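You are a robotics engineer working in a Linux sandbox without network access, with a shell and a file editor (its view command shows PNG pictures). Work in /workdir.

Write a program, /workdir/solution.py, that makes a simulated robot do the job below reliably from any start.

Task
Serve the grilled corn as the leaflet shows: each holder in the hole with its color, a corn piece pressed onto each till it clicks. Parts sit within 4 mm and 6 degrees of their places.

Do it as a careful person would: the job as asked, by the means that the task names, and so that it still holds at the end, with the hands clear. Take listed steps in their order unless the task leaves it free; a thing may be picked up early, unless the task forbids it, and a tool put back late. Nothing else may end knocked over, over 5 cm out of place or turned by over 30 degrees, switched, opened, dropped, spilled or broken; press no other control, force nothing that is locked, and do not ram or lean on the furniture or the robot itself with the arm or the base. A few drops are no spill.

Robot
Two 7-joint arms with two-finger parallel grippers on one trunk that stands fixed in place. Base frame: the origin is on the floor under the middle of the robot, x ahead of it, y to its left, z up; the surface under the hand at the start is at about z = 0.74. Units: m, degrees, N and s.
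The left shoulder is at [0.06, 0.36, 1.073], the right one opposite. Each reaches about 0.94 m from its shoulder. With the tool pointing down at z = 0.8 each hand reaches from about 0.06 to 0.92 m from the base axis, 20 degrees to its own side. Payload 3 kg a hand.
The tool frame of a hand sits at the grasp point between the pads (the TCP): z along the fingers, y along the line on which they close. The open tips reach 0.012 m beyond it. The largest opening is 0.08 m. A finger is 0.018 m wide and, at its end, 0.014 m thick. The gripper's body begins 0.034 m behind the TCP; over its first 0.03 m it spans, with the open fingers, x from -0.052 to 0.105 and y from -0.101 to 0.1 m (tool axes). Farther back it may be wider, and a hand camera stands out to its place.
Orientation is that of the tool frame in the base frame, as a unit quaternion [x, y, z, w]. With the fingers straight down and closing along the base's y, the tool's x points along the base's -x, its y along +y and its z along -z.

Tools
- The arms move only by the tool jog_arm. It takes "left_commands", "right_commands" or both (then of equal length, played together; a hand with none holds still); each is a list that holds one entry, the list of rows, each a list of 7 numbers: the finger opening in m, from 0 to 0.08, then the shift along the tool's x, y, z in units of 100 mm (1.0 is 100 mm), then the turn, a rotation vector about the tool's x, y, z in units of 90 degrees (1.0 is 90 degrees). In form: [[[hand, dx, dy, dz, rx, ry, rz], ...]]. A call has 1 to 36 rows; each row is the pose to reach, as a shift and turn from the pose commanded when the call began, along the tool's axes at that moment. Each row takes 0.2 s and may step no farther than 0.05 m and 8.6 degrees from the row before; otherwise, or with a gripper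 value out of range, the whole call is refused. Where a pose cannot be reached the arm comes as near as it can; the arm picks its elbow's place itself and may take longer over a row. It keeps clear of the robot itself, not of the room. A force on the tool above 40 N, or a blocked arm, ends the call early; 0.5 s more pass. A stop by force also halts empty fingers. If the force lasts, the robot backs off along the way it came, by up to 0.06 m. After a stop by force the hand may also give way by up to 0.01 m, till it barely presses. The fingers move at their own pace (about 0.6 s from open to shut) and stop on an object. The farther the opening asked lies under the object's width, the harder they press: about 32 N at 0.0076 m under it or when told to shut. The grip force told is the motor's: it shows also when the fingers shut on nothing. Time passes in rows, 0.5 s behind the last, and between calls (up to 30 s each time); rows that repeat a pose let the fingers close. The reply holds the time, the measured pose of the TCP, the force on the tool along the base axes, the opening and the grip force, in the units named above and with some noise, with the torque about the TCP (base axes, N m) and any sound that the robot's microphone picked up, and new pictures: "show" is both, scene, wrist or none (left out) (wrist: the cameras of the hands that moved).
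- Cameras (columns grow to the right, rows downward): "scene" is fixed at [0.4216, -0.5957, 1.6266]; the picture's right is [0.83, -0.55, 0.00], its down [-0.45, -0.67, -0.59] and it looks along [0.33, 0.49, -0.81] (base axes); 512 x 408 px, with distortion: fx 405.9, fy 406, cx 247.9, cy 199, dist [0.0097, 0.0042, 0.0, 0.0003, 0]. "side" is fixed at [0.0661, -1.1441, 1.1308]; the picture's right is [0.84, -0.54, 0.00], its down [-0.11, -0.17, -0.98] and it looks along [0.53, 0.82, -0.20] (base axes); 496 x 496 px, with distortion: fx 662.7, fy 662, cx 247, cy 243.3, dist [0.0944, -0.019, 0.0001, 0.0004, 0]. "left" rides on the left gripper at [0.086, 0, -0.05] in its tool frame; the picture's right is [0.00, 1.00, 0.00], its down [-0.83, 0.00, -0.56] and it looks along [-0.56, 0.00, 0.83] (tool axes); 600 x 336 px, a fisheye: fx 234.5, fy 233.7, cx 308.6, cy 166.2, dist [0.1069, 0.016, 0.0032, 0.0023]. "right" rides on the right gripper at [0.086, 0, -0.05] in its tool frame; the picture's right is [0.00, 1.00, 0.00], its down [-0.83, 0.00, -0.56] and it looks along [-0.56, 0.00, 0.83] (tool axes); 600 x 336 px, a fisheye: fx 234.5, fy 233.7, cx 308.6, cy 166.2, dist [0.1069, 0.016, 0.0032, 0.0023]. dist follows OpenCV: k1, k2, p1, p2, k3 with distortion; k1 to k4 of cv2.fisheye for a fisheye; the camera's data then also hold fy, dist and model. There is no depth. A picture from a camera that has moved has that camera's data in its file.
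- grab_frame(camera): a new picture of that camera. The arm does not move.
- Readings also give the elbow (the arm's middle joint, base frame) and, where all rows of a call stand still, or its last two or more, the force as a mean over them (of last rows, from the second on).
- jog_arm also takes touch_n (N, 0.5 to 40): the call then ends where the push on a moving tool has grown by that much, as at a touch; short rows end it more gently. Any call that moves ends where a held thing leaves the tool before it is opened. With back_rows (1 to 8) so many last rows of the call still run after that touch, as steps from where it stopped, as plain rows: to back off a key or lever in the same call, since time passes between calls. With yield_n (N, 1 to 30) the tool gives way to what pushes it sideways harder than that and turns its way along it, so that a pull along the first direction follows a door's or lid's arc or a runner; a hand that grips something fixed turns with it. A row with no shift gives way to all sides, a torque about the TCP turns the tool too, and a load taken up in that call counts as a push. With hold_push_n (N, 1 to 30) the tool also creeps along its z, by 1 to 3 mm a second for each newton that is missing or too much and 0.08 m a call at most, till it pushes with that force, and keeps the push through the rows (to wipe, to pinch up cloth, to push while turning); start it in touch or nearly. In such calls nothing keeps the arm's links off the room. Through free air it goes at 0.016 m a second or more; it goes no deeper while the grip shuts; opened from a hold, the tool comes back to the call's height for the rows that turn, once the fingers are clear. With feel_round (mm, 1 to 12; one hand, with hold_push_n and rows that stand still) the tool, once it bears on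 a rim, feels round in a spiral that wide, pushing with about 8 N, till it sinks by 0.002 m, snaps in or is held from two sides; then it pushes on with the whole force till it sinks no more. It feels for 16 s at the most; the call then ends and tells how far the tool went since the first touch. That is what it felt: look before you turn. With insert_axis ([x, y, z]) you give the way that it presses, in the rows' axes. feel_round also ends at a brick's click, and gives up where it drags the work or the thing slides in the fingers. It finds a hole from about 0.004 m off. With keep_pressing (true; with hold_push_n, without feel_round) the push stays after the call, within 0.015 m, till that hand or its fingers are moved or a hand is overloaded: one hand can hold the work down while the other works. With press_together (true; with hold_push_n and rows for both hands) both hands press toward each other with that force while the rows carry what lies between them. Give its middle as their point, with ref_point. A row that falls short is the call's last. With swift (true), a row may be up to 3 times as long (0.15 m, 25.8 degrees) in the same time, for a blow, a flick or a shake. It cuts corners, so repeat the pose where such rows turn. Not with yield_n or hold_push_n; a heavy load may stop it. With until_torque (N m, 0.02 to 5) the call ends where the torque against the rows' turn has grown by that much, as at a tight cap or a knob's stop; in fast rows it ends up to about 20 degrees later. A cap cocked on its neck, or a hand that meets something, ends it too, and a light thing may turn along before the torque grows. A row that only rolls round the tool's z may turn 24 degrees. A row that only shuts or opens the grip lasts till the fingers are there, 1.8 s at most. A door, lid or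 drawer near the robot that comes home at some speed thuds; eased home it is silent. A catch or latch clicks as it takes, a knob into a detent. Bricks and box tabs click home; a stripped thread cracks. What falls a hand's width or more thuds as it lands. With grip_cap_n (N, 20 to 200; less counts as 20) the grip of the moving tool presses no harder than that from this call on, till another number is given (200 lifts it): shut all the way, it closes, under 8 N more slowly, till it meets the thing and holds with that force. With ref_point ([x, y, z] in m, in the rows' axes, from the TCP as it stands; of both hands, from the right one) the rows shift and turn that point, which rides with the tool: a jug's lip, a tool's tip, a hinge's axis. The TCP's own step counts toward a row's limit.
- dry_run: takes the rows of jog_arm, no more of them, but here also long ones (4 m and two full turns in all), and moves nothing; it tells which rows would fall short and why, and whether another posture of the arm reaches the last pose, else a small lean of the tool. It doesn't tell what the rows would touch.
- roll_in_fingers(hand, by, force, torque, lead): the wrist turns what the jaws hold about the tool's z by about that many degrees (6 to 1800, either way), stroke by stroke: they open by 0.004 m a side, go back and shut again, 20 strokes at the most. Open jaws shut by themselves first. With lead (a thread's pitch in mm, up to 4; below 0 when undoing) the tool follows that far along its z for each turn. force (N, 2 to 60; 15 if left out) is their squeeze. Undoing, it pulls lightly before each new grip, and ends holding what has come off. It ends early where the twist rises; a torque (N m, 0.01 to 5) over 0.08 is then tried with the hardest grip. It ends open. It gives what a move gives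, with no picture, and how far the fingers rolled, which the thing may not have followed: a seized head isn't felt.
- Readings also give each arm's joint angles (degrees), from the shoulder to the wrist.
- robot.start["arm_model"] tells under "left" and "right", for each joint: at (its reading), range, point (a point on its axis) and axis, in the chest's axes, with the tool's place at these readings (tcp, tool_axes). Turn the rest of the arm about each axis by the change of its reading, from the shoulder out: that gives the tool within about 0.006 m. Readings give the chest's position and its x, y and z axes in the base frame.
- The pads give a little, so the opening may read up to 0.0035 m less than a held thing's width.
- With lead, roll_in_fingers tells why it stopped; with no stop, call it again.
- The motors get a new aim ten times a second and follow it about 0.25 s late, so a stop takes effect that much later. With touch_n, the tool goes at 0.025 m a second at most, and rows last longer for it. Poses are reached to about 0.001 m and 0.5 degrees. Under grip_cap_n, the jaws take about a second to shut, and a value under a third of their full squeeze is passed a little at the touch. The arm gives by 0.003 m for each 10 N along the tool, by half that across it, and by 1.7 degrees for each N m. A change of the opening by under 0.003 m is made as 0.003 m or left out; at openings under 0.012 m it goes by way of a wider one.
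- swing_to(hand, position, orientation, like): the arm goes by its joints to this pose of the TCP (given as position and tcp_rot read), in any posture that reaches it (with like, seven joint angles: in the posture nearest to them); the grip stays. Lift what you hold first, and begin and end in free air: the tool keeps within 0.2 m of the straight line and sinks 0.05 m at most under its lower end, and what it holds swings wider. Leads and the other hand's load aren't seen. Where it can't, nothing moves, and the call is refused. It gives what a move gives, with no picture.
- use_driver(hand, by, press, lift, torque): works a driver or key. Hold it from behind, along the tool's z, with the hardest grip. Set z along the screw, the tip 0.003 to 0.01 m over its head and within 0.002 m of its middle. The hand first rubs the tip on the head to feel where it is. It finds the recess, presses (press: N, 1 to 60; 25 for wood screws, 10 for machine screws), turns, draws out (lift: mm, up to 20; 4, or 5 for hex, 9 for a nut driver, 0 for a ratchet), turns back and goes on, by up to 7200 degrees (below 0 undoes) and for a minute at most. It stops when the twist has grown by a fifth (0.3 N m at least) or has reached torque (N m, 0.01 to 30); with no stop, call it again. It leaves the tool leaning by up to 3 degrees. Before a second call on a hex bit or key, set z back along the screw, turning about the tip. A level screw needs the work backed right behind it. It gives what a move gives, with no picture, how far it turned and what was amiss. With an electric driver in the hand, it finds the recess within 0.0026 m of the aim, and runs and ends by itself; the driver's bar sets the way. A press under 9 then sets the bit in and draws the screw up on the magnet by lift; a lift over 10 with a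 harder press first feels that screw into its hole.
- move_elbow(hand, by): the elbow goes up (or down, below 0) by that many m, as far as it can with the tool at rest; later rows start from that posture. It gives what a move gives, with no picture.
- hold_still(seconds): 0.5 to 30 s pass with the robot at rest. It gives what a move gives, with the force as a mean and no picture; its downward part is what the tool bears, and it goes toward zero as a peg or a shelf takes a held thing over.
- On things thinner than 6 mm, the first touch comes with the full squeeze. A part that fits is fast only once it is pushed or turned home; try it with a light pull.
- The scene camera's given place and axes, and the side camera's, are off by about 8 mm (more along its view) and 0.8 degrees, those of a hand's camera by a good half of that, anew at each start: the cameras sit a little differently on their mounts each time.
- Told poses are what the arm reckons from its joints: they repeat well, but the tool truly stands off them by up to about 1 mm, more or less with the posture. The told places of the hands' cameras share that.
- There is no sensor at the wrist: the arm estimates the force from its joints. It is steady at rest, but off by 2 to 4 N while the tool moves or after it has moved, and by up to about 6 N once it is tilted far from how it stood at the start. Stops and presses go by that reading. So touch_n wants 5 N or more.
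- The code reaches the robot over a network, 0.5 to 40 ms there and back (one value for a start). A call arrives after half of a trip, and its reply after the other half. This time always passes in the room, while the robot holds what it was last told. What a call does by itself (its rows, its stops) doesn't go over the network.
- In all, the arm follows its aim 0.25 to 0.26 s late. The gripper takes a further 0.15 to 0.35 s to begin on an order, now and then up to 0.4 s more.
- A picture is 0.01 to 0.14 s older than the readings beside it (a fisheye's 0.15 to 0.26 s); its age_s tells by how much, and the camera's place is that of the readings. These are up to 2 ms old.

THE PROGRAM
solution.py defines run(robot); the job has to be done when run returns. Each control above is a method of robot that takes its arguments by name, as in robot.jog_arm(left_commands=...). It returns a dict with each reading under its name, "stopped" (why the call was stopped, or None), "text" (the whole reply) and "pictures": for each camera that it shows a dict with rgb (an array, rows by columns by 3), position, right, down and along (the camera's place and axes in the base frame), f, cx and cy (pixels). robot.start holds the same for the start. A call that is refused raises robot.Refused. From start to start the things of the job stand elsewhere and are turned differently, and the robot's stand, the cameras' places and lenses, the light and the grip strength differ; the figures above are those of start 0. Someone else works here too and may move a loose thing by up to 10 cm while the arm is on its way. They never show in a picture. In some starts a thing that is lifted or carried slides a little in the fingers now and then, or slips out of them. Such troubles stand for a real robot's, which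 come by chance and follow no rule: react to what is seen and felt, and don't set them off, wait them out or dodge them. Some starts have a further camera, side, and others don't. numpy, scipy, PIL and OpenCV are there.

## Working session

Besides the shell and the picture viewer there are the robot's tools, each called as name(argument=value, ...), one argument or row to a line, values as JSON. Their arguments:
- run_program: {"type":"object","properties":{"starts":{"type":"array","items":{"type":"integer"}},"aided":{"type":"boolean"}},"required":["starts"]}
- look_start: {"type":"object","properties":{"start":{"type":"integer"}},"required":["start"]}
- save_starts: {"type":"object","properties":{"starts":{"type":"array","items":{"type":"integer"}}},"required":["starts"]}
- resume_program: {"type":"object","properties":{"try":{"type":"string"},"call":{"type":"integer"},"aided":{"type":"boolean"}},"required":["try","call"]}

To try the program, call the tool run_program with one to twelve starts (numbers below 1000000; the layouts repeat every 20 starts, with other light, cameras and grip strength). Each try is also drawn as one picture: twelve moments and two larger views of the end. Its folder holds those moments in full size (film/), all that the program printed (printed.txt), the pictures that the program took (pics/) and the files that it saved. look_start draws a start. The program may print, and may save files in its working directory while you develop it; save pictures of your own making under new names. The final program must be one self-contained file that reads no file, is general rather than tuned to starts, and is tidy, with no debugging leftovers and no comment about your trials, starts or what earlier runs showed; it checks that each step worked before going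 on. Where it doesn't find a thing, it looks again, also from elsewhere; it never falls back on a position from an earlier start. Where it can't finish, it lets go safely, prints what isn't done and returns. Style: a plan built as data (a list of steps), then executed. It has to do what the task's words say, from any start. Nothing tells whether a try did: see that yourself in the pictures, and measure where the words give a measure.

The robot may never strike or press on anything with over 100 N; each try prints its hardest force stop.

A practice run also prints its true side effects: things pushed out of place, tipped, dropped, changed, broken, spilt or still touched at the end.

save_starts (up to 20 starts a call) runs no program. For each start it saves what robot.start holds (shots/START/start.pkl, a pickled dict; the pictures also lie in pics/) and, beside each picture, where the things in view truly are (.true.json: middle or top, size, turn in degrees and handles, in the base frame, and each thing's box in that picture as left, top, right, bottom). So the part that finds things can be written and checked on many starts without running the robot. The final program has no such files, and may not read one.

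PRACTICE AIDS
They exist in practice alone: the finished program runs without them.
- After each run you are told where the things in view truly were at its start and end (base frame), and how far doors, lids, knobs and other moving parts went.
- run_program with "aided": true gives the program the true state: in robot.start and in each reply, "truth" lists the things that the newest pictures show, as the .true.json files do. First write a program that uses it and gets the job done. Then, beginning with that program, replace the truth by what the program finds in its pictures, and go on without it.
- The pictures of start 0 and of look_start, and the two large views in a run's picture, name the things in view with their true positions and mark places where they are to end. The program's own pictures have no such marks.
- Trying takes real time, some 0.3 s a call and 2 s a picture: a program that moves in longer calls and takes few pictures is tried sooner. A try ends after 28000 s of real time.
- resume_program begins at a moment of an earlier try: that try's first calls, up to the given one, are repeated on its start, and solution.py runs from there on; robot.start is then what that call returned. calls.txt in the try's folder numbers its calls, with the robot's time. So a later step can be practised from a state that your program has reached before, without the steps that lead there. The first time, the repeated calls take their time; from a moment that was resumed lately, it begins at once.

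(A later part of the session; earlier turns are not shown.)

```bash
cd /workdir; sed -n 520,900p solution.py
```

```text
            if abs(part.foot[2] - bottom) < 0.003:
                return top - bottom
    return 0.0


def in_shadow(part):
    """A lying holder shows little colour in the shadow of the hand that comes for it."""
    return part.shape is HOLDER and part.lying


def hidden_under(part):
    """Under this height a standing holder is inside something, or takes on the colour of its floor."""
    return part.foot[2] + max(1.1 * sunk(part), 0.02) if part.shape is HOLDER and not part.lying else 0.0


def settle(pictures, part, reach):
    """Refines the pose of a part that rests on something."""
    return refine(pictures, part, on_table(reach), [14 * UP] if part.lying else [], above=hidden_under(part))


def settle_propped(pictures, part):
    """The part as it is or, if that fits better, propped up on something like the rim of a tray."""
    if part.score > 0.88 or not (part.lying or part.shape is CORN):
        return part
    middle, axis, half, chance = part.middle, part.axis, part.shape.length / 2, np.random.default_rng(0)
    for spread in 0.005 * 0.8 ** np.arange(9):
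        middles, axes = middle + chance.normal(0, spread, (200, 3)), unit(axis + chance.normal(0, 35 * spread, (200, 3)))
        best = np.argsort(-rating(pictures, part, middles - half * axes, axes, 2.0))[:10]
        middle, axis = middles[best].mean(0), unit(axes[best].mean(0))
    propped = settle(pictures, replace(part, foot=middle - half * axis, axis=axis), 0.002)
    return propped if propped.score > part.score + 0.03 and propped.leaning and middle[2] > part.middle[2] - 0.003 else part


def overlap(a, b):
    first, second = a.balls(), b.balls()
    distances = np.linalg.norm(first[:, None, :3] - second[:, :3], axis=-1)
    return np.any(distances < 0.72 * (first[:, 3:] + second[:, 3]))


def distinct(parts, most):
    """The best parts that match well enough and do not overlap."""
    found = []
    for part in sorted(parts, key=lambda p: -p.score):
        if part.score > 0.55 and not any(overlap(part, other) for other in found):
            found.append(part)
    return found[:most]


def guesses(pictures, shape, colour, floor, headings):
    """The best poses over the spots of a floor: standing (the heading None) or lying along the headings."""
    height, radius = shape.probe
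    feet, axes = resting(shape, floor, headings[0])
    centres, key = feet + height * axes, "bright" if colour == "white" else colour
    likely = seen_in_all(pictures, key, centres + radius * level(0)) > 0.3
    likely[likely] = seen_around(pictures, key, centres[likely], radius) > 0.45
    for heading in headings:
        feet, axes = resting(shape, floor[likely], heading)
        feet = feet[seen_in_all(pictures, colour, feet + 0.03 * axes) > 0.4]
        if len(feet):
            model = Part(shape, colour, feet[0], axes[0])
            scores = rating(pictures, model, feet, axes[:len(feet)], 3.0 if shape is CORN else 2.0, hidden_under(model))
            yield from (replace(model, foot=feet[i], score=scores[i]) for i in np.argsort(-scores)[:400] if scores[i] > 0.1)


def find_parts(pictures, shape, colour, floor, most, lying=True):
    """Candidates for the parts of one colour that rest on a floor. A lying corn piece may be end for end."""
    left = list(guesses(pictures, shape, colour, floor, [None]))
    if lying:
        left += guesses(pictures, shape, colour, floor, range(0, 180, 15) if shape is CORN else range(0, 360, 10))
    left.sort(key=lambda guess: -guess.score)
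    tried = []
    while left and len(tried) < 2 * most + 2:
        guess = left[0]
        tried.append(settle_propped(pictures, settle(pictures, guess, 0.008)))
        left = [g for g in left if g.lying != guess.lying or apart(g.middle, guess.middle) > 0.028]
    return tried


def holder_in_hand(picture, holder, knocked):
    """The pose of a held holder, which may have slid down between the pads or, if knocked, swung about them.

    The rims tell that; the flanks only tell the place along the line on which the fingers close.
    """
    def fit(slid, swung, play):
        swing = turn(closing, swung)
        rims = replace(holder, shape=replace(HOLDER, sides=()), axis=swing @ holder.axis,
                       foot=picture.tcp + swing @ (holder.at(-slid) - picture.tcp))
        rims = refine([picture], rims, [0.0004 * play * np.cross(closing, rims.axis), 0.003 * rims.axis],
                      [play * closing], picture.tcp, stiffness=1.0)
        return refine([picture], replace(rims, shape=HOLDER), [0.002 * closing])

    def end_fits(part):
        end = replace(part, shape=replace(HOLDER, rims=HOLDER.rims[:1], sides=()))
        total, weight = match([picture], end, part.foot[None], part.axis[None], 4.0)
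        return total[0] > 0.85 * weight[0]

    closing = picture.axes[:, 1]
    best = fit(0, 0, 2.5)
    if knocked and not end_fits(best):
        swings = (fit(0, swung, 2.5) for swung in range(-20, 21, 4))
        return max(filter(end_fits, swings), key=lambda part: part.score, default=best)
    for play in (0.3, 3):
        if best.score < 0.9:    # the plainer explanation stands unless another fits clearly better
            other = max((fit(slid, 0, play) for slid in np.arange(0.006, 0.031, 0.005)), key=lambda part: part.score)
            best = other if other.score > best.score + 0.04 else best
    return best


def corn_in_hand(picture, before, corn):
    """The pose of a held corn piece, from its kernels as the picture before the grip showed them."""
    def pattern(of, points):
        pixels = of.project(of.tcp + points @ of.axes.T)
        values = of.read(of.map("kernels"), pixels)
        return unit(values - values.mean(-1, keepdims=True))

    foot, axis = (corn.foot - before.tcp) @ before.axes, corn.axis @ before.axes
    eye, closing = (before.pose()[0] - before.tcp) @ before.axes - foot, np.array([0.0, 1.0, 0.0])
    front, across = unit(eye - np.dot(eye, axis) * axis), np.cross(closing, axis)
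    height, around = (grid.reshape(-1, 1) for grid in np.meshgrid(np.arange(0.003, 0.07, 0.0016), np.arange(-0.7, 0.71, 0.1)))
    points = foot + height * axis + 0.0225 * (np.cos(around) * front + np.sin(around) * np.cross(axis, front))
    points = points[before.seen("corn", before.tcp + points @ before.axes.T)[1] > 0.9]
    known, ways = pattern(before, points), np.array([axis, closing, across]) / 1000

    def shifted(amounts, what):
        """Amounts: mm along the piece, along the closing line and across, and degrees about that line."""
        rotations = Rotation.from_rotvec(amounts[:, 3:] * closing, degrees=True).as_matrix()
        return what @ rotations.swapaxes(1, 2) + (amounts[:, :3] @ ways)[:, None]

    def misfit(amounts):
        return np.concatenate([pattern(picture, shifted(amounts[None], points))[0] - known, amounts / [300, 300, 20, 300]])

    grid = np.array(list(itertools.product(np.arange(-30, 6.1, 1.2), np.arange(-4.5, 4.6, 1.5), [0], np.arange(-9, 9.1, 1))))
    likeness = np.concatenate([pattern(picture, shifted(some, points)) @ known for some in np.array_split(grid, 40)])
    firsts = grid[np.argsort(-likeness)[:8]]
    best = min((least_squares(misfit, first, jac=slopes(misfit)) for first in firsts), key=lambda fit: fit.cost)
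    ends = shifted(best.x[None], np.array([foot, foot + axis]))[0]
    return replace(corn, foot=picture.tcp + picture.axes @ (ends[0] * [1, 0, 1]), axis=picture.axes @ (ends[1] - ends[0]),
                   score=1 - best.cost)


def slopes(function, step=0.15):
    return lambda x: np.array([function(x + d) - function(x - d) for d in step * np.eye(len(x))]).T / (2 * step)


def bore_darkness(picture, centre, normal):
    """How much darker the middle of a corn piece's end face is than the core around it."""
    across = unit(np.cross(normal, picture.pose()[0] - centre))
    a, b = np.meshgrid(*[np.arange(-0.012, 0.0121, 0.001)] * 2)
    points = centre + a[..., None] * across + b[..., None] * np.cross(normal, across)
    light = cv2.GaussianBlur(picture.read(picture.rgb, picture.project(points)).mean(-1), (0, 0), 1.2)
    radius = np.hypot(a, b)
    return 1 - light[radius < 0.005].min() / np.median(light[abs(radius - 0.009) < 0.002])


# ---------------------------------------------------------------- arms

REACH = 0.795    # from the shoulder to the wrist


@dataclass(frozen=True)
class Pose:
    tcp: np.ndarray
    yaw: float
    pitch: float = 0.0

    @cached_property
    def axes(self):
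        return tool_axes(self.yaw, self.pitch)

    @property
    def wrist(self):
        return self.tcp - 0.207 * self.axes[:, 2]

    def raised(self, by):
        return replace(self, tcp=self.tcp + by * UP)

    def backed(self, by):
        return replace(self, tcp=self.tcp - by * self.axes[:, 2])

    def at_height(self, z):
        return replace(self, tcp=at_height(self.tcp, z))

    def towards(self, other, share):
        return Pose(self.tcp + share * (other.tcp - self.tcp), self.yaw + share * (other.yaw - self.yaw),
                    self.pitch + share * (other.pitch - self.pitch))


@dataclass(frozen=True)
class Grip:
    """How a part sits in the hand: its foot in the tool frame, and the pitch at which it is upright."""
    foot: tuple
    lean: float

    @classmethod
    def at(cls, height, lean, short=0.0):
        """The grip at that height on the part, with the TCP stopping short of its axis."""
        return cls(tuple(short * UP - height * cls((), lean).axis), lean)

    @classmethod
    def of(cls, part, tcp, axes):
        axis = part.axis @ axes
        return cls(tuple((part.foot - tcp) @ axes), np.degrees(np.arctan2(axis[0], -axis[2])))

    @property
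    def axis(self):
        return np.array([np.sin(np.radians(self.lean)), 0, -np.cos(np.radians(self.lean))])

    def shut_on(self, part, tcp, axes):
        """The grip that results when the fingers shut on the part, which brings it to their middle."""
        grip = self.of(part, tcp, axes)
        return replace(grip, foot=(grip.foot[0], 0.0, grip.foot[2]))

    def holding(self, part, tcp, axes):
        return replace(part, foot=tcp + axes @ self.foot, axis=axes @ self.axis)

    def pose(self, part, yaw):
        """The hand's pose on a part, at the yaw nearest to the given one that suits the part's axis."""
        if part.leaning:
            yaw += (heading_of(part.axis) - yaw + 90) % 180 - 90
        tilt = np.degrees(np.arctan2(part.axis @ level(yaw), part.axis[2]))
        pitch = (self.lean + tilt + 180) % 360 - 180
        return Pose(part.foot - tool_axes(yaw, pitch) @ self.foot, yaw, pitch)


@dataclass(frozen=True)
class EndGrip(Grip):
    """On the two ends of a lying corn piece, which leaves the hand's pitch free."""
    foot: tuple = (0.0, -CORN.length / 2, 0.0)
    lean: float = 90
    pitch: float = 0.0

    @property
    def axis(self):
        return np.array([0.0, 1.0, 0.0])

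    def shut_on(self, part, tcp, axes):
        return self

    def pose(self, part, yaw):
        return Pose(part.middle + 0.003 * UP, yaw + (heading_of(part.axis) - yaw) % 180 - 90, self.pitch)


class Arm:
    def __init__(self, robot, side):
        self.robot, self.side, self.camera = robot, side, Camera()
        model, chest = robot.start["arm_model"][side], np.array(robot.start["chest axes"])
        self.model = {key: np.array(model[key]) @ chest for key in ("point", "axis", "tcp", "tool_axes")}
        self.model["axis"] = unit(self.model["axis"])
        for key in ("point", "tcp"):
            self.model[key] += robot.start["chest position"]
        self.zero, self.limits = np.array(model["at"]), np.array(model["range"])
        self.shoulder, self.sense = self.model["point"][0], np.sign(self.model["axis"][0][2])
        self.pose = Pose(np.zeros(3), 0.0)
        self.read(robot.start)
        self.opening, self.clicks, self.bumps = min(self.width, 0.08), 0, 0

    # -- what the arm can reach

    def azimuth(self, point):
        return heading_of(point - self.shoulder)

    def stretch(self, pose):
        return np.linalg.norm(pose.wrist - self.shoulder)

    def drawn_in(self, pose):
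        """The pose or, if that is out of reach, the nearest one at the same height that is not."""
        arm = pose.wrist - self.shoulder
        excess = np.hypot(arm[0], arm[1]) - np.sqrt((REACH - 0.0005) ** 2 - arm[2] ** 2)
        return replace(pose, tcp=pose.tcp - max(excess, 0) * level(heading_of(arm)))

    def forward(self, joints):
        rotation, shift, points, axes = np.eye(3), np.zeros(3), [], []
        for point, axis, angle in zip(self.model["point"], self.model["axis"], joints - self.zero):
            points.append(rotation @ point + shift)
            axes.append(rotation @ axis)
            rotation = rotation @ turn(axis, angle)
            shift = points[-1] - rotation @ point
        return rotation @ self.model["tcp"] + shift, rotation @ self.model["tool_axes"].T, np.array(points), np.array(axes)

    def joints_for(self, pose):
        """The joint angles for a pose with the elbow on top, or None."""
        if self.stretch(pose) > REACH:
            return None
        azimuth, free, goal = self.azimuth(pose.tcp), [0, 1, 3, 4, 5, 6], pose.axes
        joints = np.array([self.sense * azimuth, 25, 0, 100, 0, 55, self.sense * (azimuth - pose.yaw)])
        for _ in range(30):
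            tcp, axes, points, joint_axes = self.forward(joints)
            error = np.concatenate([pose.tcp - tcp, 0.3 * cv2.Rodrigues(goal @ axes.T)[0][:, 0]])
            if np.linalg.norm(error) < 0.0005:
                return joints
            jacobian = np.hstack([np.cross(joint_axes, tcp - points), 0.3 * joint_axes])[free]
            step = np.degrees(np.linalg.solve(jacobian @ jacobian.T + 1e-4 * np.eye(6), jacobian @ error))
            joints[free] += step * min(1, 20 / np.abs(step).max())
        return None

    def forearm_for(self, pose):
        """Points from the wrist to the elbow at a pose; None if a joint is near its limit, or the elbow nearly straight."""
        joints = self.joints_for(pose)
        if joints is None or np.any(joints < self.limits[:, 0] + 10) or np.any(joints > self.limits[:, 1] - 10):
            return None
        calm = abs(joints[4]) < (100 if joints[5] > 14 else 15)    # a straight wrist must not bend sideways
        return np.linspace(*self.forward(joints)[2][[5, 3]], 5) if joints[3] > 49 and calm else None

    # -- moving

    def read(self, reply):
        self.tcp, self.width = np.array(reply[self.side + "_position"]), reply[self.side + "_width"]
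        self.axes, self.joints = Rotation.from_quat(reply[self.side + "_tcp_rot"]).as_matrix(), reply[self.side + "_joint angles"]
        yaw = self.pose.yaw + (heading_of(self.axes[:, 1]) - 90 - self.pose.yaw + 180) % 360 - 180
        self.pose = Pose(self.tcp, yaw, np.degrees(np.arctan2(self.axes[2, 0], -self.axes[2, 2])))

    def command(self, control, **arguments):
        try:
            reply = control(**arguments)
        except self.robot.Refused as refusal:
            raise Trouble(f"a move was refused: {refusal}") from refusal
        self.read(reply)
        self.clicks += "snap" in reply["text"]
        if "left the tool" in (reply["stopped"] or ""):
            raise Slip("the part slipped out of the fingers")
        return reply

    def jog(self, rows, **options):
        commands = {self.side + "_commands": [[[float(v) for v in (self.opening, *row)] for row in rows]]}
        return self.command(self.robot.jog_arm, **commands, **options)

    def straighten(self):
        """The elbow drifts sideways over many moves; this brings it back on top while the hand stays."""
        like = self.joints_for(self.pose) if abs(self.joints[2]) > 12 else None
        if like is not None and abs(like[0] - self.joints[0]) < 90:
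            self.command(self.robot.swing_to, hand=self.side, position=self.tcp.tolist(),
                         orientation=Rotation.from_matrix(self.axes).as_quat().tolist(), like=like.tolist())

    def still(self, rows, **options):
        return self.jog([[0] * 6] * rows, **options)

    def slide(self, goal, step=0.035, **options):
        """Goes straight towards a pose until it is there or is stopped; gives the last reply."""
        while True:
            start = self.pose
            turning = np.hypot(goal.yaw - start.yaw, goal.pitch - start.pitch)
            count = int(max((np.linalg.norm(goal.tcp - start.tcp) + 0.0026 * turning) / step, turning / 7)) + 1
            poses = [self.drawn_in(start.towards(goal, i / count)) for i in range(1, min(count, 24) + 1)]
            reply = self.jog([[*(pose.tcp - self.tcp) @ self.axes * 10,
                               *Rotation.from_matrix(self.axes.T @ pose.axes).as_rotvec(degrees=True) / 90]
                              for pose in poses], **options)
            if reply["stopped"] or count <= 24 or np.linalg.norm(self.tcp - poses[-1].tcp) > 0.02:
                return reply

    def move(self, goal, within=0.004, step=0.035):
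        """Goes to a pose through free air."""
        goal = self.drawn_in(goal)
        for _ in range(3):
            stopped = self.slide(goal, step)["stopped"]
            if stopped:
                self.bumps += 1
                raise Trouble(f"the {self.side} arm was stopped: {stopped}")
            askew = Rotation.from_matrix(self.axes.T @ goal.axes).magnitude()
            if np.linalg.norm(goal.tcp - self.tcp) < within and askew < 8 * within:
                return
        if np.linalg.norm(goal.tcp - self.tcp) > 0.004 or askew > 0.04:
            raise Trouble(f"the {self.side} arm falls short of a pose")

    def rise(self):
        """Goes straight up, over everything on the table."""
        if self.tcp[2] < 0.96:
            self.slide(self.pose.at_height(0.98), 0.025)

    def feel_towards(self, goal, force=7, step=0.005):
        """Goes slowly to a pose; tells whether it touched something on the way."""
        return bool(self.slide(goal, step, touch_n=force)["stopped"])

    def lower(self, goal, within):
        """Comes down gently over a pose, and then goes to it exactly."""
        self.move(goal.at_height(max(self.tcp[2], goal.tcp[2])))
        if self.feel_towards(goal):
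            raise Trouble("the part met something on its way down")
        self.move(goal, within)

    def fingers(self, opening):
        if opening != self.opening:
```

```bash
cd /workdir; sed -n 900,1250p solution.py
```

```text
        if opening != self.opening:
            self.opening = opening
            self.still(2)

    def release(self):
        self.fingers(min(self.width + 0.02, 0.08))

    def press_down(self, force, rows, **options):
        self.still(rows, hold_push_n=force, insert_axis=[float(v) for v in -UP @ self.axes], **options)

    def look(self):
        reply = self.still(1, show="wrist")
        return Picture(reply["pictures"][self.side], self.camera, self.tcp, self.axes, self.width)


# ---------------------------------------------------------------- choosing grips and routes

def spike_grip(lean, short=0.0):
    """On a holder's spike, with the finger tips just clear of the head."""
    a = np.radians(abs(lean))
    return Grip.at(HEAD_TOP + 0.0015 + 0.012 * np.cos(a) + 0.009 * np.sin(a), lean, short)


# Small leans lengthen the reach; large ones turn a part between lying and standing.
GRIPS = {HOLDER: [spike_grip(lean) for lean in (0, -8, -14, -20)]
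         + [spike_grip(lean, 0.002) for lean in (-41, 65)] + [Grip.at(0.04, lean, 0.005) for lean in (-110, -90, 90)],
         CORN: [Grip.at(0.052, lean) for lean in (0, -8, -14, -20)]
         + [Grip.at(0.052, lean, 0.004) for lean in (-41, 65)]
         + [Grip.at(0.036, lean, 0.002) for lean in (-110, -90, 90)] + [Grip.at(0.02, 139, 0.004)]}
END_GRIPS = [EndGrip(pitch=pitch) for pitch in (0, -20, 20, -35, 35)]
OPEN_TO_PICK = {HOLDER: 0.03, CORN: 0.08}
OPEN_TO_LEAVE = {HOLDER: 0.025, CORN: 0.066}
LOOK_BACK = {HOLDER: 0.07, CORN: 0.085}    # how far the hand stands back for its look before a pick


@dataclass(eq=False)
class Transfer:
    """One pick and place: to a hole of the stand or, with no hole, to a spot on the table."""
    arm: Arm
    grip: Grip
    part: Part
    pick: Pose
    goal: Part
    place: Pose
    hole: str
    first_sight: tuple = ()    # the picture just before the grip, and the part in it
    troubles: int = 0


class Planner:
    """Finds hand poses that are in reach and clear of the things on the table."""

    def __init__(self, balls, clutter, far, left):
        self.balls, self.clutter, self.far, self.left = balls, clutter, far, left
        self.known = {}

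    @staticmethod
    def gap(pose, boxes, balls):
        local = (balls[:, :3] - pose.tcp) @ pose.axes
        outside = np.maximum(np.maximum(boxes[:, None, 0] - local, local - boxes[:, None, 1]), 0)
        return np.min(np.linalg.norm(outside, axis=-1) - balls[:, 3], initial=1.0)

    def room(self, points):
        """How far the points keep from the leaflet, which leans back behind the work, and from the wall on the left."""
        return min(np.min(self.far + 0.36 * (points[..., 2] - TABLE) - points[..., 0]), np.min(self.left - points[..., 1]))

    def clearance(self, pose, opening):
        boxes = hand_boxes(opening)
        corners = pose.tcp + box_corners(boxes) @ pose.axes.T
        if corners[:4, :, 2].min() < TABLE + 0.001 or corners[4:, :, 2].min() < TRAY_RIM + 0.002:
            return 0.0
        return min(self.gap(pose, boxes, self.balls), self.room(corners) + 0.01)

    def in_reach(self, arm, pose):
        forearm = arm.forearm_for(pose)
        if forearm is None:
            return False
        gaps = np.min(np.linalg.norm(self.balls[:, :3] - forearm[:, None], axis=-1) - self.balls[:, 3], axis=1)
        return forearm[0, 2] > TABLE + 0.14 and self.room(forearm[0]) > 0.07 and gaps[0] > 0.13 and gaps.min() > 0.09

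    def allows(self, arm, pose):
        return self.clearance(pose, arm.opening) > 0.01 and self.in_reach(arm, pose)

    def best_pose(self, arm, part, grip, picking):
        """The (cost, pose) at which to pick up or to put down the part, or None."""
        key = (arm, part, grip, picking)
            self.known[key] = self.seek_pose(*key)

    def seek_pose(self, arm, part, grip, picking):
        azimuth = arm.azimuth(part.middle)
        opening = (OPEN_TO_PICK if picking else OPEN_TO_LEAVE)[part.shape]
        options = []
        for turned in range(-180, 181, 180) if part.leaning else range(-195, 196, 15):
            pose = grip.pose(part, azimuth + turned)
            if not -43 < pose.pitch < 68:
                continue
            way = [pose, pose.backed(LOOK_BACK[part.shape]) if picking else pose.raised(0.06), pose.raised(0.12)]
            clearance = min(self.clearance(p, opening) for p in way[:2])
            if clearance > 0.003:
                brushes = self.gap(pose, hand_boxes(opening), self.clutter) < 0
                cost = (abs(pose.yaw - azimuth) / 90 + abs(pose.pitch) / 12 + 12 * ramp(clearance, 0.014, 0) ** 2
                        + 3 * brushes + 0.6 * ramp(arm.stretch(pose), 0.7, REACH))
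                options.append((cost, way))
        for cost, way in sorted(options, key=lambda option: option[0]):
            if all(self.in_reach(arm, pose) for pose in way):
                return cost, way[0]
        return None

    def transfer(self, holds, part, goal, hole):
        """The (cost, transfer) of the cheapest pick and place, with one (arm, grip) of the holds, to the goal."""
        best = (np.inf, None)
        if hole and part.shape is CORN and part.leaning:    # it is first stood up, and then gripped squarely
            return best
        for arm, grip in holds:
            if abs(grip.lean) > 25 and not (part.lying or goal.lying):
                continue
            if sum(abs(grip.pose(p, 0).pitch) for p in (part, goal) if not p.leaning) / 12 >= best[0]:
                continue
            pick = self.best_pose(arm, part, grip, picking=True)
            place = pick and self.best_pose(arm, goal, grip, picking=False)
            if place and pick[0] + place[0] < best[0]:
                best = (pick[0] + place[0], Transfer(arm, grip, part, pick[1], goal, place[1], hole))
        return best[0] + 3 * apart(part.middle, goal.middle), best[1]

    def route(self, holds, part, stages):
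        """The (cost, first transfer) of the cheapest route through one (pose, hole or None) of each stage."""
        best = (np.inf, None)
        for stop, hole in stages[0]:
            cost, leg = self.transfer(holds, part, stop, hole)
            if cost < best[0] and len(stages) > 1:
                cost += self.route(holds, stop, stages[1:])[0]
            if cost < best[0]:
                best = (cost, leg)
        return best


# ---------------------------------------------------------------- the job

# Hand positions (x, y towards the arm's own side, z) and pitches for looking over the table.
SURVEYS = [[((0.52, 0.42, 1.03), 0), ((0.73, 0.33, 1.03), 0), ((0.57, 0.08, 1.05), 0)],
           [((0.68, 0.44, 1.02), 0), ((0.66, 0.14, 1.03), 10), ((0.50, 0.22, 1.03), 15)],
           [((0.58, 0.44, 1.05), 15), ((0.76, 0.22, 1.02), 0), ((0.48, 0.02, 1.05), 10)]]
PARKED = {"left": np.array([0.6, 0.44, 1.18]), "right": np.array([0.6, -0.53, 1.18])}
# Yaw, pitch, height and the distance short of the stand's middle for calibrating a camera.
CALIBRATION_VIEWS = [(-65, 0, 0.97, 0.04), (-10, -18, 0.98, 0.10), (0, 0, 0.92, 0.02), (10, 18, 0.98, -0.03), (65, 0, 0.97, 0.04)]
BORE_DARKNESS = 0.2     # an end face with the bore is darker in the middle than this, a plain one is not
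MOST_TROUBLES, MOST_ACTIONS = 7, 30    # for each part
MOST_TRIES = 3          # with the same arm and grip, before another way is sought
MOST_BUMPS = 2          # after so many stops in what should be free air, the job is given up


class Job:
    def __init__(self, robot):
        self.arms = [Arm(robot, "left"), Arm(robot, "right")]
        self.stand = None
        self.loose = []                                  # parts that are not yet at their places
        self.done = {HOLDER: set(), CORN: set()}         # colours of the holes that have theirs
        self.load = None                                 # the transfer whose part is in a hand
        self.far, self.left = 0.0, 0.57                  # how far ahead and to the left there is known to be room
        self.grid = table_grid(0.01, TABLE)
        self.bare = np.zeros(self.grid.shape[:2])        # where bare table was seen
        self.flat = np.zeros(self.grid.shape[:2])        # where table, wood or corn was seen
        self.tries = Counter()                           # how often each (arm, grip) was tried for the present hole
        self.surveys = itertools.cycle(SURVEYS[1:] + SURVEYS[:1])

    # -- what is on the table

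    def seat(self, shape, hole):
        return self.stand.seat(shape, hole, hole if shape is HOLDER else "corn")

    def seated(self):
        return [self.seat(shape, hole) for shape, holes in self.done.items() for hole in holes]

    def planner(self, without=None):
        parts = [part for part in self.loose + self.seated() if part is not without]
        balls = np.concatenate([self.stand.balls(), *(part.balls() for part in parts)])
        clutter = self.grid[::2, ::2][cv2.blur(self.flat, (5, 5))[::2, ::2] < 0.65]
        clutter = np.insert(clutter + 0.022 * UP, 3, 0.013, axis=1)
        for x, y, _ in (part.middle for part in self.loose if part.shape is CORN or sunk(part)):
            self.far, self.left = max(self.far, x + 0.035), max(self.left, y + 0.15)
        return Planner(balls, clutter, max(self.far, self.stand.balls()[:, 0].max() + 0.01), self.left)

    def free_spots(self, part, goal):
        """Bare places on the table, the handiest first."""
        bare = cv2.erode(self.bare, cv2.getStructuringElement(cv2.MORPH_ELLIPSE, (11, 11)), borderValue=0) > 0.6
        spots, planner = self.grid[::3, ::3][bare[::3, ::3]], self.planner(part)
        room = np.min(np.linalg.norm(spots[:, None, :2] - planner.balls[:, :2], axis=-1) - planner.balls[:, 3], axis=1)
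        spots = spots[(room > 0.06) & (spots[:, 0] < planner.far - 0.06) & (spots[:, 0] > 0.42)]
        chosen = []
        for spot in sorted(spots, key=lambda s: apart(s, part.middle) + apart(s, goal.middle)):
            if all(apart(spot, other) > 0.05 for other in chosen):
                chosen.append(spot)
        return chosen[:16]

    def update(self, old, new):
        self.loose = [new if part is old else part for part in self.loose]
        return new

    def holds(self, arm):
        return self.load is not None and self.load.arm is arm

    # -- moving about

    def travel(self, arm, goal):
        """Goes to a pose with the other arm parked."""
        for other in self.arms:
            if other is not arm:
                self.park(other)
        self.fly(arm, goal)

    def fly(self, arm, goal):
        """Up, across and down to a pose, over everything near the way."""
        start, height = arm.pose, 0.0
        if self.stand is None:
            height = max(start.tcp[2], goal.tcp[2])
        elif apart(start.tcp, goal.tcp) > 0.012 or np.hypot(goal.yaw - start.yaw, goal.pitch - start.pitch) > 8:
            balls = self.planner().balls
            tops = balls[:, 2] + balls[:, 3]
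            for pose in (arm.drawn_in(start.towards(goal, share)) for share in np.linspace(0, 1, 12)):
                hang = -(box_corners(hand_boxes(0.08)) @ pose.axes[2]).min()
                if self.holds(arm):
                    held = self.load.grip.holding(self.load.part, np.zeros(3), pose.axes).balls()
                    hang = max(hang, np.max(held[:, 3] - held[:, 2]) + 0.012)
                for point, needs in ((pose.tcp, hang + 0.018), (pose.wrist, 0.11 + pose.tcp[2] - pose.wrist[2])):
                    near = np.linalg.norm(balls[:, :2] - point[:2], axis=1) < 0.17
                    height = max(height, np.max(tops[near], initial=SOCKET_TOP + 0.01) + needs)
        if start.tcp[2] < height - 0.004:
            arm.move(start.at_height(height))
        for pose in (goal.at_height(height), goal) if goal.tcp[2] < height - 0.004 else (goal,):
            if height:
                arm.straighten()
            arm.move(pose)

    @staticmethod
    def is_parked(arm):
        return np.linalg.norm(arm.tcp - PARKED[arm.side]) < 0.02

    def park(self, arm):
        if not self.is_parked(arm):
            arm.rise()
            self.fly(arm, Pose(PARKED[arm.side], 0.0))

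    def look_from(self, arm, pose):
        """A picture from the pose, or from the nearest one towards the shoulder that is allowed."""
        if self.stand is not None:
            planner, inwards = self.planner(), -level(arm.azimuth(pose.tcp))
            poses = (replace(pose, tcp=pose.tcp + inwards * back + UP * up)
                     for up in (0, 0.05) for back in np.arange(0, 0.25, 0.02))
            pose = next((p for p in poses if planner.allows(arm, p)), None)
            if pose is None:
                raise Trouble("there is no place to look from")
        self.travel(arm, pose)
        return arm.look()

    # -- looking

    def survey(self, arm, views):
        return [self.look_from(arm, Pose(np.array(place) * [1, -arm.sense, 1], 0.0, pitch)) for place, pitch in views]

    def set_up_camera(self, arm):
        """Finds the stand, calibrates the arm's camera on it, and gives the pictures of the arm's side."""
        for views in SURVEYS:
            pictures = self.survey(arm, views)
            score, stand = locate_stand(pictures)
            if score < 0.7:
                continue
            self.stand = stand = replace(stand, colours=ring_colours(pictures, stand))
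            outwards = arm.azimuth(stand.centre) / 2
            close = [self.look_from(arm, Pose(at_height(stand.centre - short * level(outwards + yaw), z), outwards + yaw, pitch))
                     for yaw, pitch, z, short in CALIBRATION_VIEWS]
            self.stand, misfit = calibrate(arm.camera, close, stand)
            if misfit < 1.0:
                self.stand.colours = ring_colours(close, self.stand)
                return pictures
            arm.camera.mount = np.zeros(6)
        raise Trouble("the stand was not found")

    def chart_table(self, pictures):
        for picture in pictures:
            table, shown = picture.seen("table", self.grid)
            others = np.maximum(picture.seen("wood", self.grid)[0], picture.seen("corn", self.grid)[0])
            self.bare = np.maximum(self.bare, table * shown)
            self.flat = np.maximum(self.flat, np.maximum(table, others) * shown)

    def sight_seated(self, pictures, shape, hole, reach=0.004):
        """The holder in its hole, or the corn piece on it, if the pictures show it there; else None."""
        seat = self.seat(shape, hole)
        seen = refine(pictures, seat if shape is CORN else replace(seat, shape=HOLDER_IN_RING), on_table(reach))
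        filled = shape is CORN or seen_around(pictures, hole, seen.at(HOLE_DEPTH)[None], 0.004)[0] > 0.15
        return seen if filled and seen.score > 0.5 and apart(seen.foot, seat.foot) < reach else None

    def find_anywhere(self, pictures, shape, colour, most, far):
        """Candidates for parts that stand or lie on the table, up to `far` ahead, or on the stand."""
        spots = (table_grid(0.006, TABLE + 0.002) if shape is CORN else table_grid(0.004, TABLE)).reshape(-1, 3)
        if shape is HOLDER:
            spots[on_black_tray(pictures, spots), 2] = TRAY_FLOOR
        on_stand = self.stand.covers(spots)
        spots[on_stand, 2] = STAND_TOP
        floors = spots[~on_stand & (spots[:, 0] < far)], spots[on_stand]
        return [part for floor in floors for part in find_parts(pictures, shape, colour, floor, most)]

    def find_holders(self, pictures):
        """Looks for the loose holders: on their tray, in another's hole or, failing these, anywhere."""
        missing = [colour for colour in COLOURS if colour not in self.done[HOLDER]]
        self.loose = [part for part in self.loose if part.shape is not HOLDER]
        pictures = [picture.without([], self.stand) for picture in pictures]
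        tray = table_grid(0.004, TRAY_FLOOR).reshape(-1, 3)
        tray = tray[on_black_tray(pictures, tray)]
        for colour in missing:
            found = find_parts(pictures, HOLDER, colour, tray, 1, lying=False)
            found += [settle(pictures, self.stand.seat(HOLDER, hole, colour), 0.003) for hole in missing if hole != colour]
            best = max((part.score for part in found), default=0.0)
            if best < 0.68:
                least = max(best + 0.08, 0.72 * (colour == "white"))    # the table is nearly white too
                fallen = self.find_anywhere(pictures, HOLDER, colour, 1, self.planner().far + 0.02)
                found += [part for part in fallen if part.score > least]
            self.loose += distinct(found, 1)

    def find_corn(self, pictures):
        """Looks for the loose corn pieces: lying or standing about or, not clicked home, on a holder."""
        perched = [self.seat(CORN, hole) for hole in self.done[HOLDER] - self.done[CORN] if self.sight_seated(pictures, CORN, hole)]
        on_holders = perched + [self.seat(CORN, hole) for hole in self.done[CORN]]
        pictures, most = [picture.without(on_holders, self.stand) for picture in pictures], len(COLOURS) - len(on_holders)
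        found = distinct(self.find_anywhere(pictures, CORN, "corn", most, np.inf), most)
        self.loose = [part for part in self.loose if part.shape is not CORN] + perched + found

    def survey_anew(self):
        views = next(self.surveys)
        return [picture for arm in sorted(self.arms, key=self.is_parked) for picture in self.survey(arm, views)]

    def find_loose(self, shape, pictures):
        """Finds the loose parts of one kind, looking from more places while any is missing."""
        for further in range(len(SURVEYS)):
            if further:
                pictures = pictures + self.survey_anew()
            (self.find_holders if shape is HOLDER else self.find_corn)(pictures)
            if sum(part.shape is shape for part in self.loose) + len(self.done[shape]) == len(COLOURS):
                return

    def take_stock(self):
        """Finds the stand and all the parts."""
        pictures = [picture for arm in self.arms for picture in self.set_up_camera(arm)]
        self.chart_table(pictures)
        for shape in (HOLDER, CORN):
            self.find_loose(shape, pictures)

    def look_at_stand(self, arm):
        """Pictures of the stand from two sides."""
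        outwards = arm.azimuth(self.stand.centre) / 2
```

```bash
cd /workdir; sed -n 1250,1571p solution.py; cat runs/030_start212/printed.txt; ls runs/030_start212 runs/030_start212/pics | head -150
```

```text
        outwards = arm.azimuth(self.stand.centre) / 2
        return [self.look_from(arm, Pose(at_height(self.stand.centre - 0.05 * level(outwards + yaw), 1.02), outwards + yaw))
                for yaw in (-40, 40)]

    def find_stand_again(self, pictures):
        stand = locate_stand(pictures, self.stand.yaw + np.arange(-30, 31, 5))[1]
        guesses = [self.stand, replace(self.stand, centre=at_height(stand.centre, self.stand.centre[2]), yaw=stand.yaw)]
        self.stand = max((refine_stand(pictures, guess, self.done) for guess in guesses), key=lambda fit: fit[0])[1]

    def look_again(self, shape, hole):
        """Looks anew at the stand, and at the held part or, with empty hands, for the loose parts."""
        arm = self.load.arm if self.load else self.arms[int(self.stand.hole(hole)[1] < 0)]
        pictures = self.look_at_stand(arm)
        if self.load:
            self.load.grip = self.sight_grip(pictures, knocked=True)
            self.find_stand_again([picture.without([self.held_in(picture)]) for picture in pictures])
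            return
        self.find_stand_again(pictures)
        fast = shape is HOLDER or sum(each.clicks for each in self.arms) > len(self.done[CORN])
        if fast and self.sight_seated(pictures, shape, hole):
            self.done[shape].add(hole)
        self.find_loose(shape, pictures + self.survey_anew())

    def sight(self, picture, part):
        """The part as a close picture shows it."""
        seen = settle([picture.without([], self.stand)], part, 0.012)
        if seen.score < (0.2 if in_shadow(part) else 0.55):
            raise Trouble(f"the {part.colour} part is no longer where it was")
        if seen.shape is CORN and seen.axis[2] > 0.7 and bore_darkness(picture, seen.at(CORN.length), seen.axis) > BORE_DARKNESS:
            seen = seen.flipped()
        return self.update(part, seen)

    def tell_ends(self, part):
        """Looks at the ends of a lying corn piece; gives the piece with its bore at its foot, if they can be seen."""
        views, darkness, planner = [], {}, self.planner()
        for arm, end in itertools.product(self.arms, (1, -1)):
            azimuth = arm.azimuth(part.middle)
            turned = (heading_of(end * part.axis) - azimuth + 180) % 360 - 180
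            poses = (Pose(at_height(part.middle - end * 0.085 * part.axis, z), azimuth + turned + full)
                     for z in (0.87, 0.93) for full in (0, -360, 360))
            pose = next((p for p in poses if planner.allows(arm, p)), None)
            if pose:
                views.append((apart(arm.shoulder, part.middle) + abs(pose.yaw - azimuth) / 2000, arm, end, pose))
        for _, arm, end, pose in sorted(views, key=lambda view: view[0]):
            if end not in darkness and all(abs(d - BORE_DARKNESS) < 0.12 for d in darkness.values()):
                self.travel(arm, pose)
                picture = arm.look()
                seen = self.sight(picture, part)
                if apart(seen.middle, part.middle) > 0.02 or angle_between(seen.axis, part.axis) > 25:
                    raise Trouble("the lying corn piece has moved")
                part = seen
                darkness[end] = bore_darkness(picture, part.middle - end * part.axis * CORN.length / 2, -end * part.axis)
        if not darkness:
            return part
        bore_first = darkness.get(1, BORE_DARKNESS) > darkness.get(-1, BORE_DARKNESS)
        return self.update(part, replace(part if bore_first else part.flipped(), end_known=True))

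    # -- picking and placing

    def parts_for(self, shape, hole):
        return [part for part in self.loose if part.colour == self.seat(shape, hole).colour]

    def next_leg(self, part, goal, hole):
        """The first transfer of the simplest route that takes the part to its goal, or None."""
        def holds(grips):
            return [hold for hold in itertools.product(self.arms, grips) if self.tries[hold] < MOST_TRIES]

        def laid_on(spots):
            return [(Part(shape, part.colour, *resting(shape, spot, heading), end_known=True), None)
                    for spot in spots for heading in range(0, 360, 45) if part.axis[2] < 0.7]

        shape, spots, planner = part.shape, self.free_spots(part, goal), self.planner(part)
        if shape is CORN:
            upright = [(Part(shape, part.colour, spot, UP), None) for spot in spots]
        else:
            taken = [p.foot for p in self.loose + self.seated()]
            upright = [(self.stand.seat(shape, other, part.colour), other) for other in COLOURS
                       if other != hole and all(apart(foot, self.stand.hole(other)) > 0.02 for foot in taken)]
        lying, farther = laid_on(spots[:6]), laid_on(spots[6:])
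        routes = [(GRIPS[shape], [*stops, [(goal, hole)]]) for stops in ([], [upright], [lying], [lying, upright], [farther])]
        if shape is CORN and part.lying:
            aside = [(replace(stop, end_known=False), None) for stop, _ in lying]
            routes = routes * part.end_known + [(END_GRIPS, [aside])]
        return next(filter(None, (planner.route(holds(grips), part, stages)[1] for grips, stages in routes)), None)

    def choose(self, shape, hole):
        """The next transfer towards filling the hole; parts that stand ready come first."""
        goal, parts = self.seat(shape, hole), self.parts_for(shape, hole)
        if not parts:
            raise Trouble(f"no {goal.colour} part is in sight")
        for part in sorted(parts, key=lambda p: (p.leaning or p.axis[2] < 0, apart(p.middle, goal.middle))):
            if part.lying and shape is CORN and not part.end_known:
                part = self.tell_ends(part)
            leg = self.next_leg(part, goal, hole)
            if leg:
                return leg
        raise Trouble(f"no way was found to the {hole} hole")

    def pick(self, transfer):
        """Takes the part if it is where the transfer expects it; if it is not, notes its new place."""
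        arm, part, shape = transfer.arm, transfer.part, transfer.part.shape
        self.tries[arm, transfer.grip] += 1
        arm.fingers(OPEN_TO_PICK[shape])
        self.travel(arm, transfer.pick.backed(LOOK_BACK[shape]))
        seen = self.sight(arm.look(), part)
        if apart(seen.middle, part.middle) > 0.006 or angle_between(seen.axis, part.axis) > 10:
            return
        pose = transfer.grip.pose(seen, transfer.pick.yaw)
        arm.move(pose.backed(LOOK_BACK[shape] - 0.01), within=0.001)
        arm.feel_towards(pose)
        picture = arm.look()
        there = seen if in_shadow(seen) else refine([picture.without([], self.stand)], seen, on_table(0.006), above=hidden_under(seen))
        if np.linalg.norm(arm.tcp - pose.tcp) > 0.003 or there.score < 0.2 or apart(there.middle, seen.middle) > 0.006:
            arm.move(pose.backed(LOOK_BACK[shape]))
            raise Trouble(f"the {part.colour} part is not between the fingers")
        arm.fingers(0.0)
        if all(abs(arm.width - width) > 0.003 for width in shape.widths):
            raise Trouble(f"the fingers closed to {arm.width:.4f} m on the {part.colour} part")
        self.loose.remove(seen)
        grip = transfer.grip.shut_on(there if shape is CORN and not seen.lying else seen, arm.tcp, arm.axes)
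        self.load = replace(transfer, part=seen, grip=grip, first_sight=(picture, there))
        self.lift()

    def lift(self):
        """Lifts the gripped part a little; if it slides in the fingers, it goes straight down again."""
        load, arm = self.load, self.load.arm
        grasp, gripped = arm.pose, arm.width
        arm.move(grasp.raised(0.04))
        slid = math.dist(self.sight_grip([arm.look()]).foot, load.grip.foot)
        if slid > 0.012 or arm.width < gripped - 0.003:
            self.set_down(arm, grasp, slid)
            self.leave(grasp)
            self.loose.append(load.part)
            raise Trouble("the part slid in the fingers and was put back")

    def leave(self, pose):
        """Opens the hand, which stands near the pose, and rises clear of the part."""
        arm, self.load = self.load.arm, None
        arm.release()
        arm.move(pose.raised(0.075))

    def held_in(self, picture):
        return self.load.grip.holding(self.load.part, picture.tcp, picture.axes)

    def sight_grip(self, pictures, knocked=False):
        """Checks that the part is still held, and measures how it sits in the fingers now."""
        self.check_load()
        load = self.load
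        if not -60 < load.grip.lean < 25:    # the fingers hide too much of it
            return load.grip
        fits = [holder_in_hand(picture, self.held_in(picture), knocked) if load.part.shape is HOLDER
                else corn_in_hand(picture, *load.first_sight) for picture in pictures]
        seen, picture = max(zip(fits, pictures), key=lambda pair: pair[0].score)
        return Grip.of(seen, picture.tcp, picture.axes) if seen.score > 0.55 else load.grip

    def deliver(self):
        """Brings the held part over its goal, measures both, and sets it in, on or down."""
        load, arm, shape, hole = self.load, self.load.arm, self.load.part.shape, self.load.hole
        goal = self.stand.seat(shape, hole, load.part.colour) if hole else load.goal
        if apart(goal.middle, load.goal.middle) > 0.012:
            option = self.planner().best_pose(arm, goal, load.grip, picking=False)
            if option is None:
                raise Trouble("the place is out of reach with this grip")
            load.goal, load.place = goal, option[1]
        self.travel(arm, load.grip.pose(goal, load.place.yaw).raised(0.085 if hole else 0.045))
        picture = arm.look()
        load.grip = self.sight_grip([picture])
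        if hole:
            place = self.sight_place(picture.without([self.held_in(picture)]), shape, hole)
            goal = replace(goal, foot=at_height(place, goal.foot[2]))
        pose = load.grip.pose(goal, load.place.yaw)
        if sunk(goal):
            self.insert_holder(arm, pose, sunk(goal))
        elif hole:
            self.press_corn(arm, pose)
        else:
            arm.lower(pose.raised(0.027), within=0.001)
            self.set_down(arm, pose)
        self.leave(pose)
        if not hole or (shape is HOLDER and hole != goal.colour):
            self.loose.append(goal)
        elif self.sight_seated([arm.look()], shape, hole):
            self.done[shape].add(hole)
        else:
            raise Trouble("the part is not seen at its place")

    def sight_place(self, picture, shape, hole):
        """Where a close picture shows the empty hole for a holder, or the holder for a corn piece."""
        if shape is CORN:
            seen = self.sight_seated([picture], HOLDER, hole, 0.007)
        else:
            seen = refine([picture], self.stand.ring(hole), on_table(0.007))
        if seen is None or (shape is HOLDER and seen.score < 0.6):
            raise Trouble("the place for the part is not where it was")
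        return seen.foot

    def check_load(self):
        if self.load.arm.width < self.load.part.shape.widths[0] / 2:
            raise Slip("the part slipped out of the fingers")

    def insert_holder(self, arm, seated, depth):
        """Sinks the holder into its hole. It goes slowly past the rim, since a hard touch there swings it."""
        arm.lower(seated.raised(depth + 0.012), within=0.0005)
        if arm.feel_towards(seated.raised(depth - 0.01), force=6, step=0.0015):
            arm.press_down(8, 3, feel_round=5)
        else:
            arm.feel_towards(seated.raised(-0.008))
        self.check_load()
        if arm.tcp[2] > seated.tcp[2] + depth - 0.012:
            raise Trouble("the holder did not go into the hole")

    def press_corn(self, arm, seated):
        arm.lower(seated.raised(HOLDER.length - HEAD_TOP + 0.012), within=0.001)
        clicks = arm.clicks
        arm.feel_towards(seated.raised(-0.01))
        if arm.tcp[2] > seated.tcp[2] + 0.02:
            raise Trouble("the corn piece missed the spike")
        for force in (22, 28, 32):
            if arm.clicks == clicks:
                arm.press_down(force, 9)
        self.check_load()
        if arm.clicks == clicks:
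            raise Trouble("the corn piece did not click")

    def set_down(self, arm, at_rest, slid=0.0):
        touched = arm.feel_towards(at_rest.raised(-0.012), force=6, step=0.0025)
        self.check_load()
        if not touched or arm.tcp[2] > at_rest.tcp[2] + slid + 0.012:
            raise Trouble("the part did not come to rest")

    def put_back(self):
        """Returns the held part to where it was picked up."""
        self.load.goal, self.load.place, self.load.hole = self.load.part, self.load.pick, None
        self.deliver()

    def back_off(self):
        """After trouble: empty hands open, and all hands rise clear."""
        for arm in self.arms:
            if arm.opening == 0 and not self.holds(arm):
                arm.release()
            arm.rise()

    def let_go(self):
        """Lowers a part that is still held until it touches, where there is the most room, and leaves it there."""
        load, arm, planner = self.load, self.load.arm, self.planner()
        poses = [replace(load.pick, tcp=spot + 0.16 * UP) for spot in self.free_spots(load.part, load.part)]
        poses = [pose for pose in poses if planner.allows(arm, pose)] or [load.pick.raised(0.08)]
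        self.travel(arm, max(poses, key=lambda pose: min(apart(pose.tcp, ball) for ball in planner.balls)))
        arm.feel_towards(arm.pose.at_height(TABLE), force=6)
        arm.release()
        self.load = None
        arm.rise()

    def attempt(self, action, *arguments):
        """Runs an action and tells whether it worked; after trouble the hands are brought clear."""
        try:
            action(*arguments)
            return True
        except Trouble as trouble:
            print(f"{action.__name__.replace('_', ' ')}: {trouble}")
            if isinstance(trouble, Slip):
                self.load = None
            elif self.load:
                self.load.troubles += 1
            if action != self.back_off:
                self.attempt(self.back_off)
            return False

    # -- the steps of the plan

    def fetch(self, shape, hole):
        self.pick(self.choose(shape, hole))

    def fill(self, shape, hole):
        """Brings a holder, or a corn piece, to one hole; after trouble it looks again and goes on."""
        if shape is CORN and hole not in self.done[HOLDER]:
            return
        troubles, worked = 0, True
        remedies = (self.deliver, self.deliver, self.deliver, self.put_back, self.let_go)
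        self.tries.clear()
        for _ in range(MOST_ACTIONS):
            if hole in self.done[shape] or troubles == MOST_TROUBLES or sum(arm.bumps for arm in self.arms) >= MOST_BUMPS:
                break
            if not worked:
                worked = self.attempt(self.look_again, shape, hole)
                if worked and not self.load and not self.parts_for(shape, hole):
                    break
            elif not self.load:
                worked = self.attempt(self.fetch, shape, hole)
            else:
                worked = self.attempt(remedies[min(self.load.troubles, len(remedies) - 1)])
            troubles += not worked
        for action in (self.put_back, self.let_go):
            if self.load:
                self.attempt(action)

    def clear_hands(self):
        for arm in self.arms:
            self.park(arm)

    def holes_for(self, shape):
        """The holes, those first that lie farthest from the arm on the side of the parts."""
        middle = np.mean([part.middle for part in self.loose if part.shape is shape] or [self.stand.centre], axis=0)
        shoulder = self.arms[int(middle[1] < 0)].shoulder
        return sorted(COLOURS, key=lambda hole: -apart(self.stand.hole(hole), shoulder))

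    def report(self):
        missing = [f"the {hole} holder is not in its hole" for hole in COLOURS if hole not in self.done[HOLDER]]
        missing += [f"no corn piece is on the {hole} holder" for hole in COLOURS if hole not in self.done[CORN]]
        print("Not done: " + "; ".join(missing) if missing else "The corn is served.")


def run(robot):
    job = Job(robot)
    plan = []
    if job.attempt(job.take_stock):
        for shape in (HOLDER, CORN):
            plan += 2 * [(job.fill, shape, hole) for hole in job.holes_for(shape)]    # the second round makes up for failures
    plan.append((job.clear_hands,))
    for action, *arguments in plan:
        job.attempt(action, *arguments)
    job.report()
deliver: the holder did not go into the hole
deliver: the holder did not go into the hole
deliver: the holder did not go into the hole
put back: the holder did not go into the hole
fetch: no white part is in sight
fetch: no white part is in sight
fetch: the corn part is no longer where it was
Not done: the white holder is not in its hole; no corn piece is on the white holder
runs/030_start212:
calls.txt
film
film.png
pics
printed.txt
solution.py

runs/030_start212/pics:
000_left.json
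000_left.png
000_right.json
000_right.png
000_scene.json
000_scene.png
000_side.json
000_side.png
006_left.json
006_left.png
009_left.json
009_left.png
012_left.json
012_left.png
015_left.json
015_left.png
017_left.json
017_left.png
020_left.json
020_left.png
022_left.json
022_left.png
025_left.json
025_left.png
030_right.json
030_right.png
033_right.json
033_right.png
035_right.json
035_right.png
038_right.json
038_right.png
040_right.json
040_right.png
043_right.json
043_right.png
045_right.json
045_right.png
048_right.json
048_right.png
056_left.json
056_left.png
060_left.json
060_left.png
064_left.json
064_left.png
070_left.json
070_left.png
082_left.json
082_left.png
086_left.json
086_left.png
090_left.json
090_left.png
093_left.json
093_left.png
098_left.json
098_left.png
111_left.json
111_left.png
113_left.json
113_left.png
117_left.json
117_left.png
129_left.json
129_left.png
131_left.json
131_left.png
135_left.json
135_left.png
148_left.json
148_left.png
151_left.json
151_left.png
155_left.json
155_left.png
167_left.json
167_left.png
169_left.json
169_left.png
181_right.json
181_right.png
183_right.json
183_right.png
187_right.json
187_right.png
190_right.json
190_right.png
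192_right.json
192_right.png
195_left.json
195_left.png
198_left.json
198_left.png
200_left.json
200_left.png
203_left.json
203_left.png
205_left.json
205_left.png
207_left.json
207_left.png
211_right.json
211_right.png
214_right.json
214_right.png
216_right.json
216_right.png
220_right.json
220_right.png
223_right.json
223_right.png
225_right.json
225_right.png
231_left.json
231_left.png
233_left.json
233_left.png
235_left.json
235_left.png
240_left.json
240_left.png
243_left.json
243_left.png
246_left.json
246_left.png
250_left.json
250_left.png
261_left.json
261_left.png
264_left.json
264_left.png
267_left.json
267_left.png
270_left.json
270_left.png
275_left.json
275_left.png
285_left.json
285_left.png
289_left.json
```

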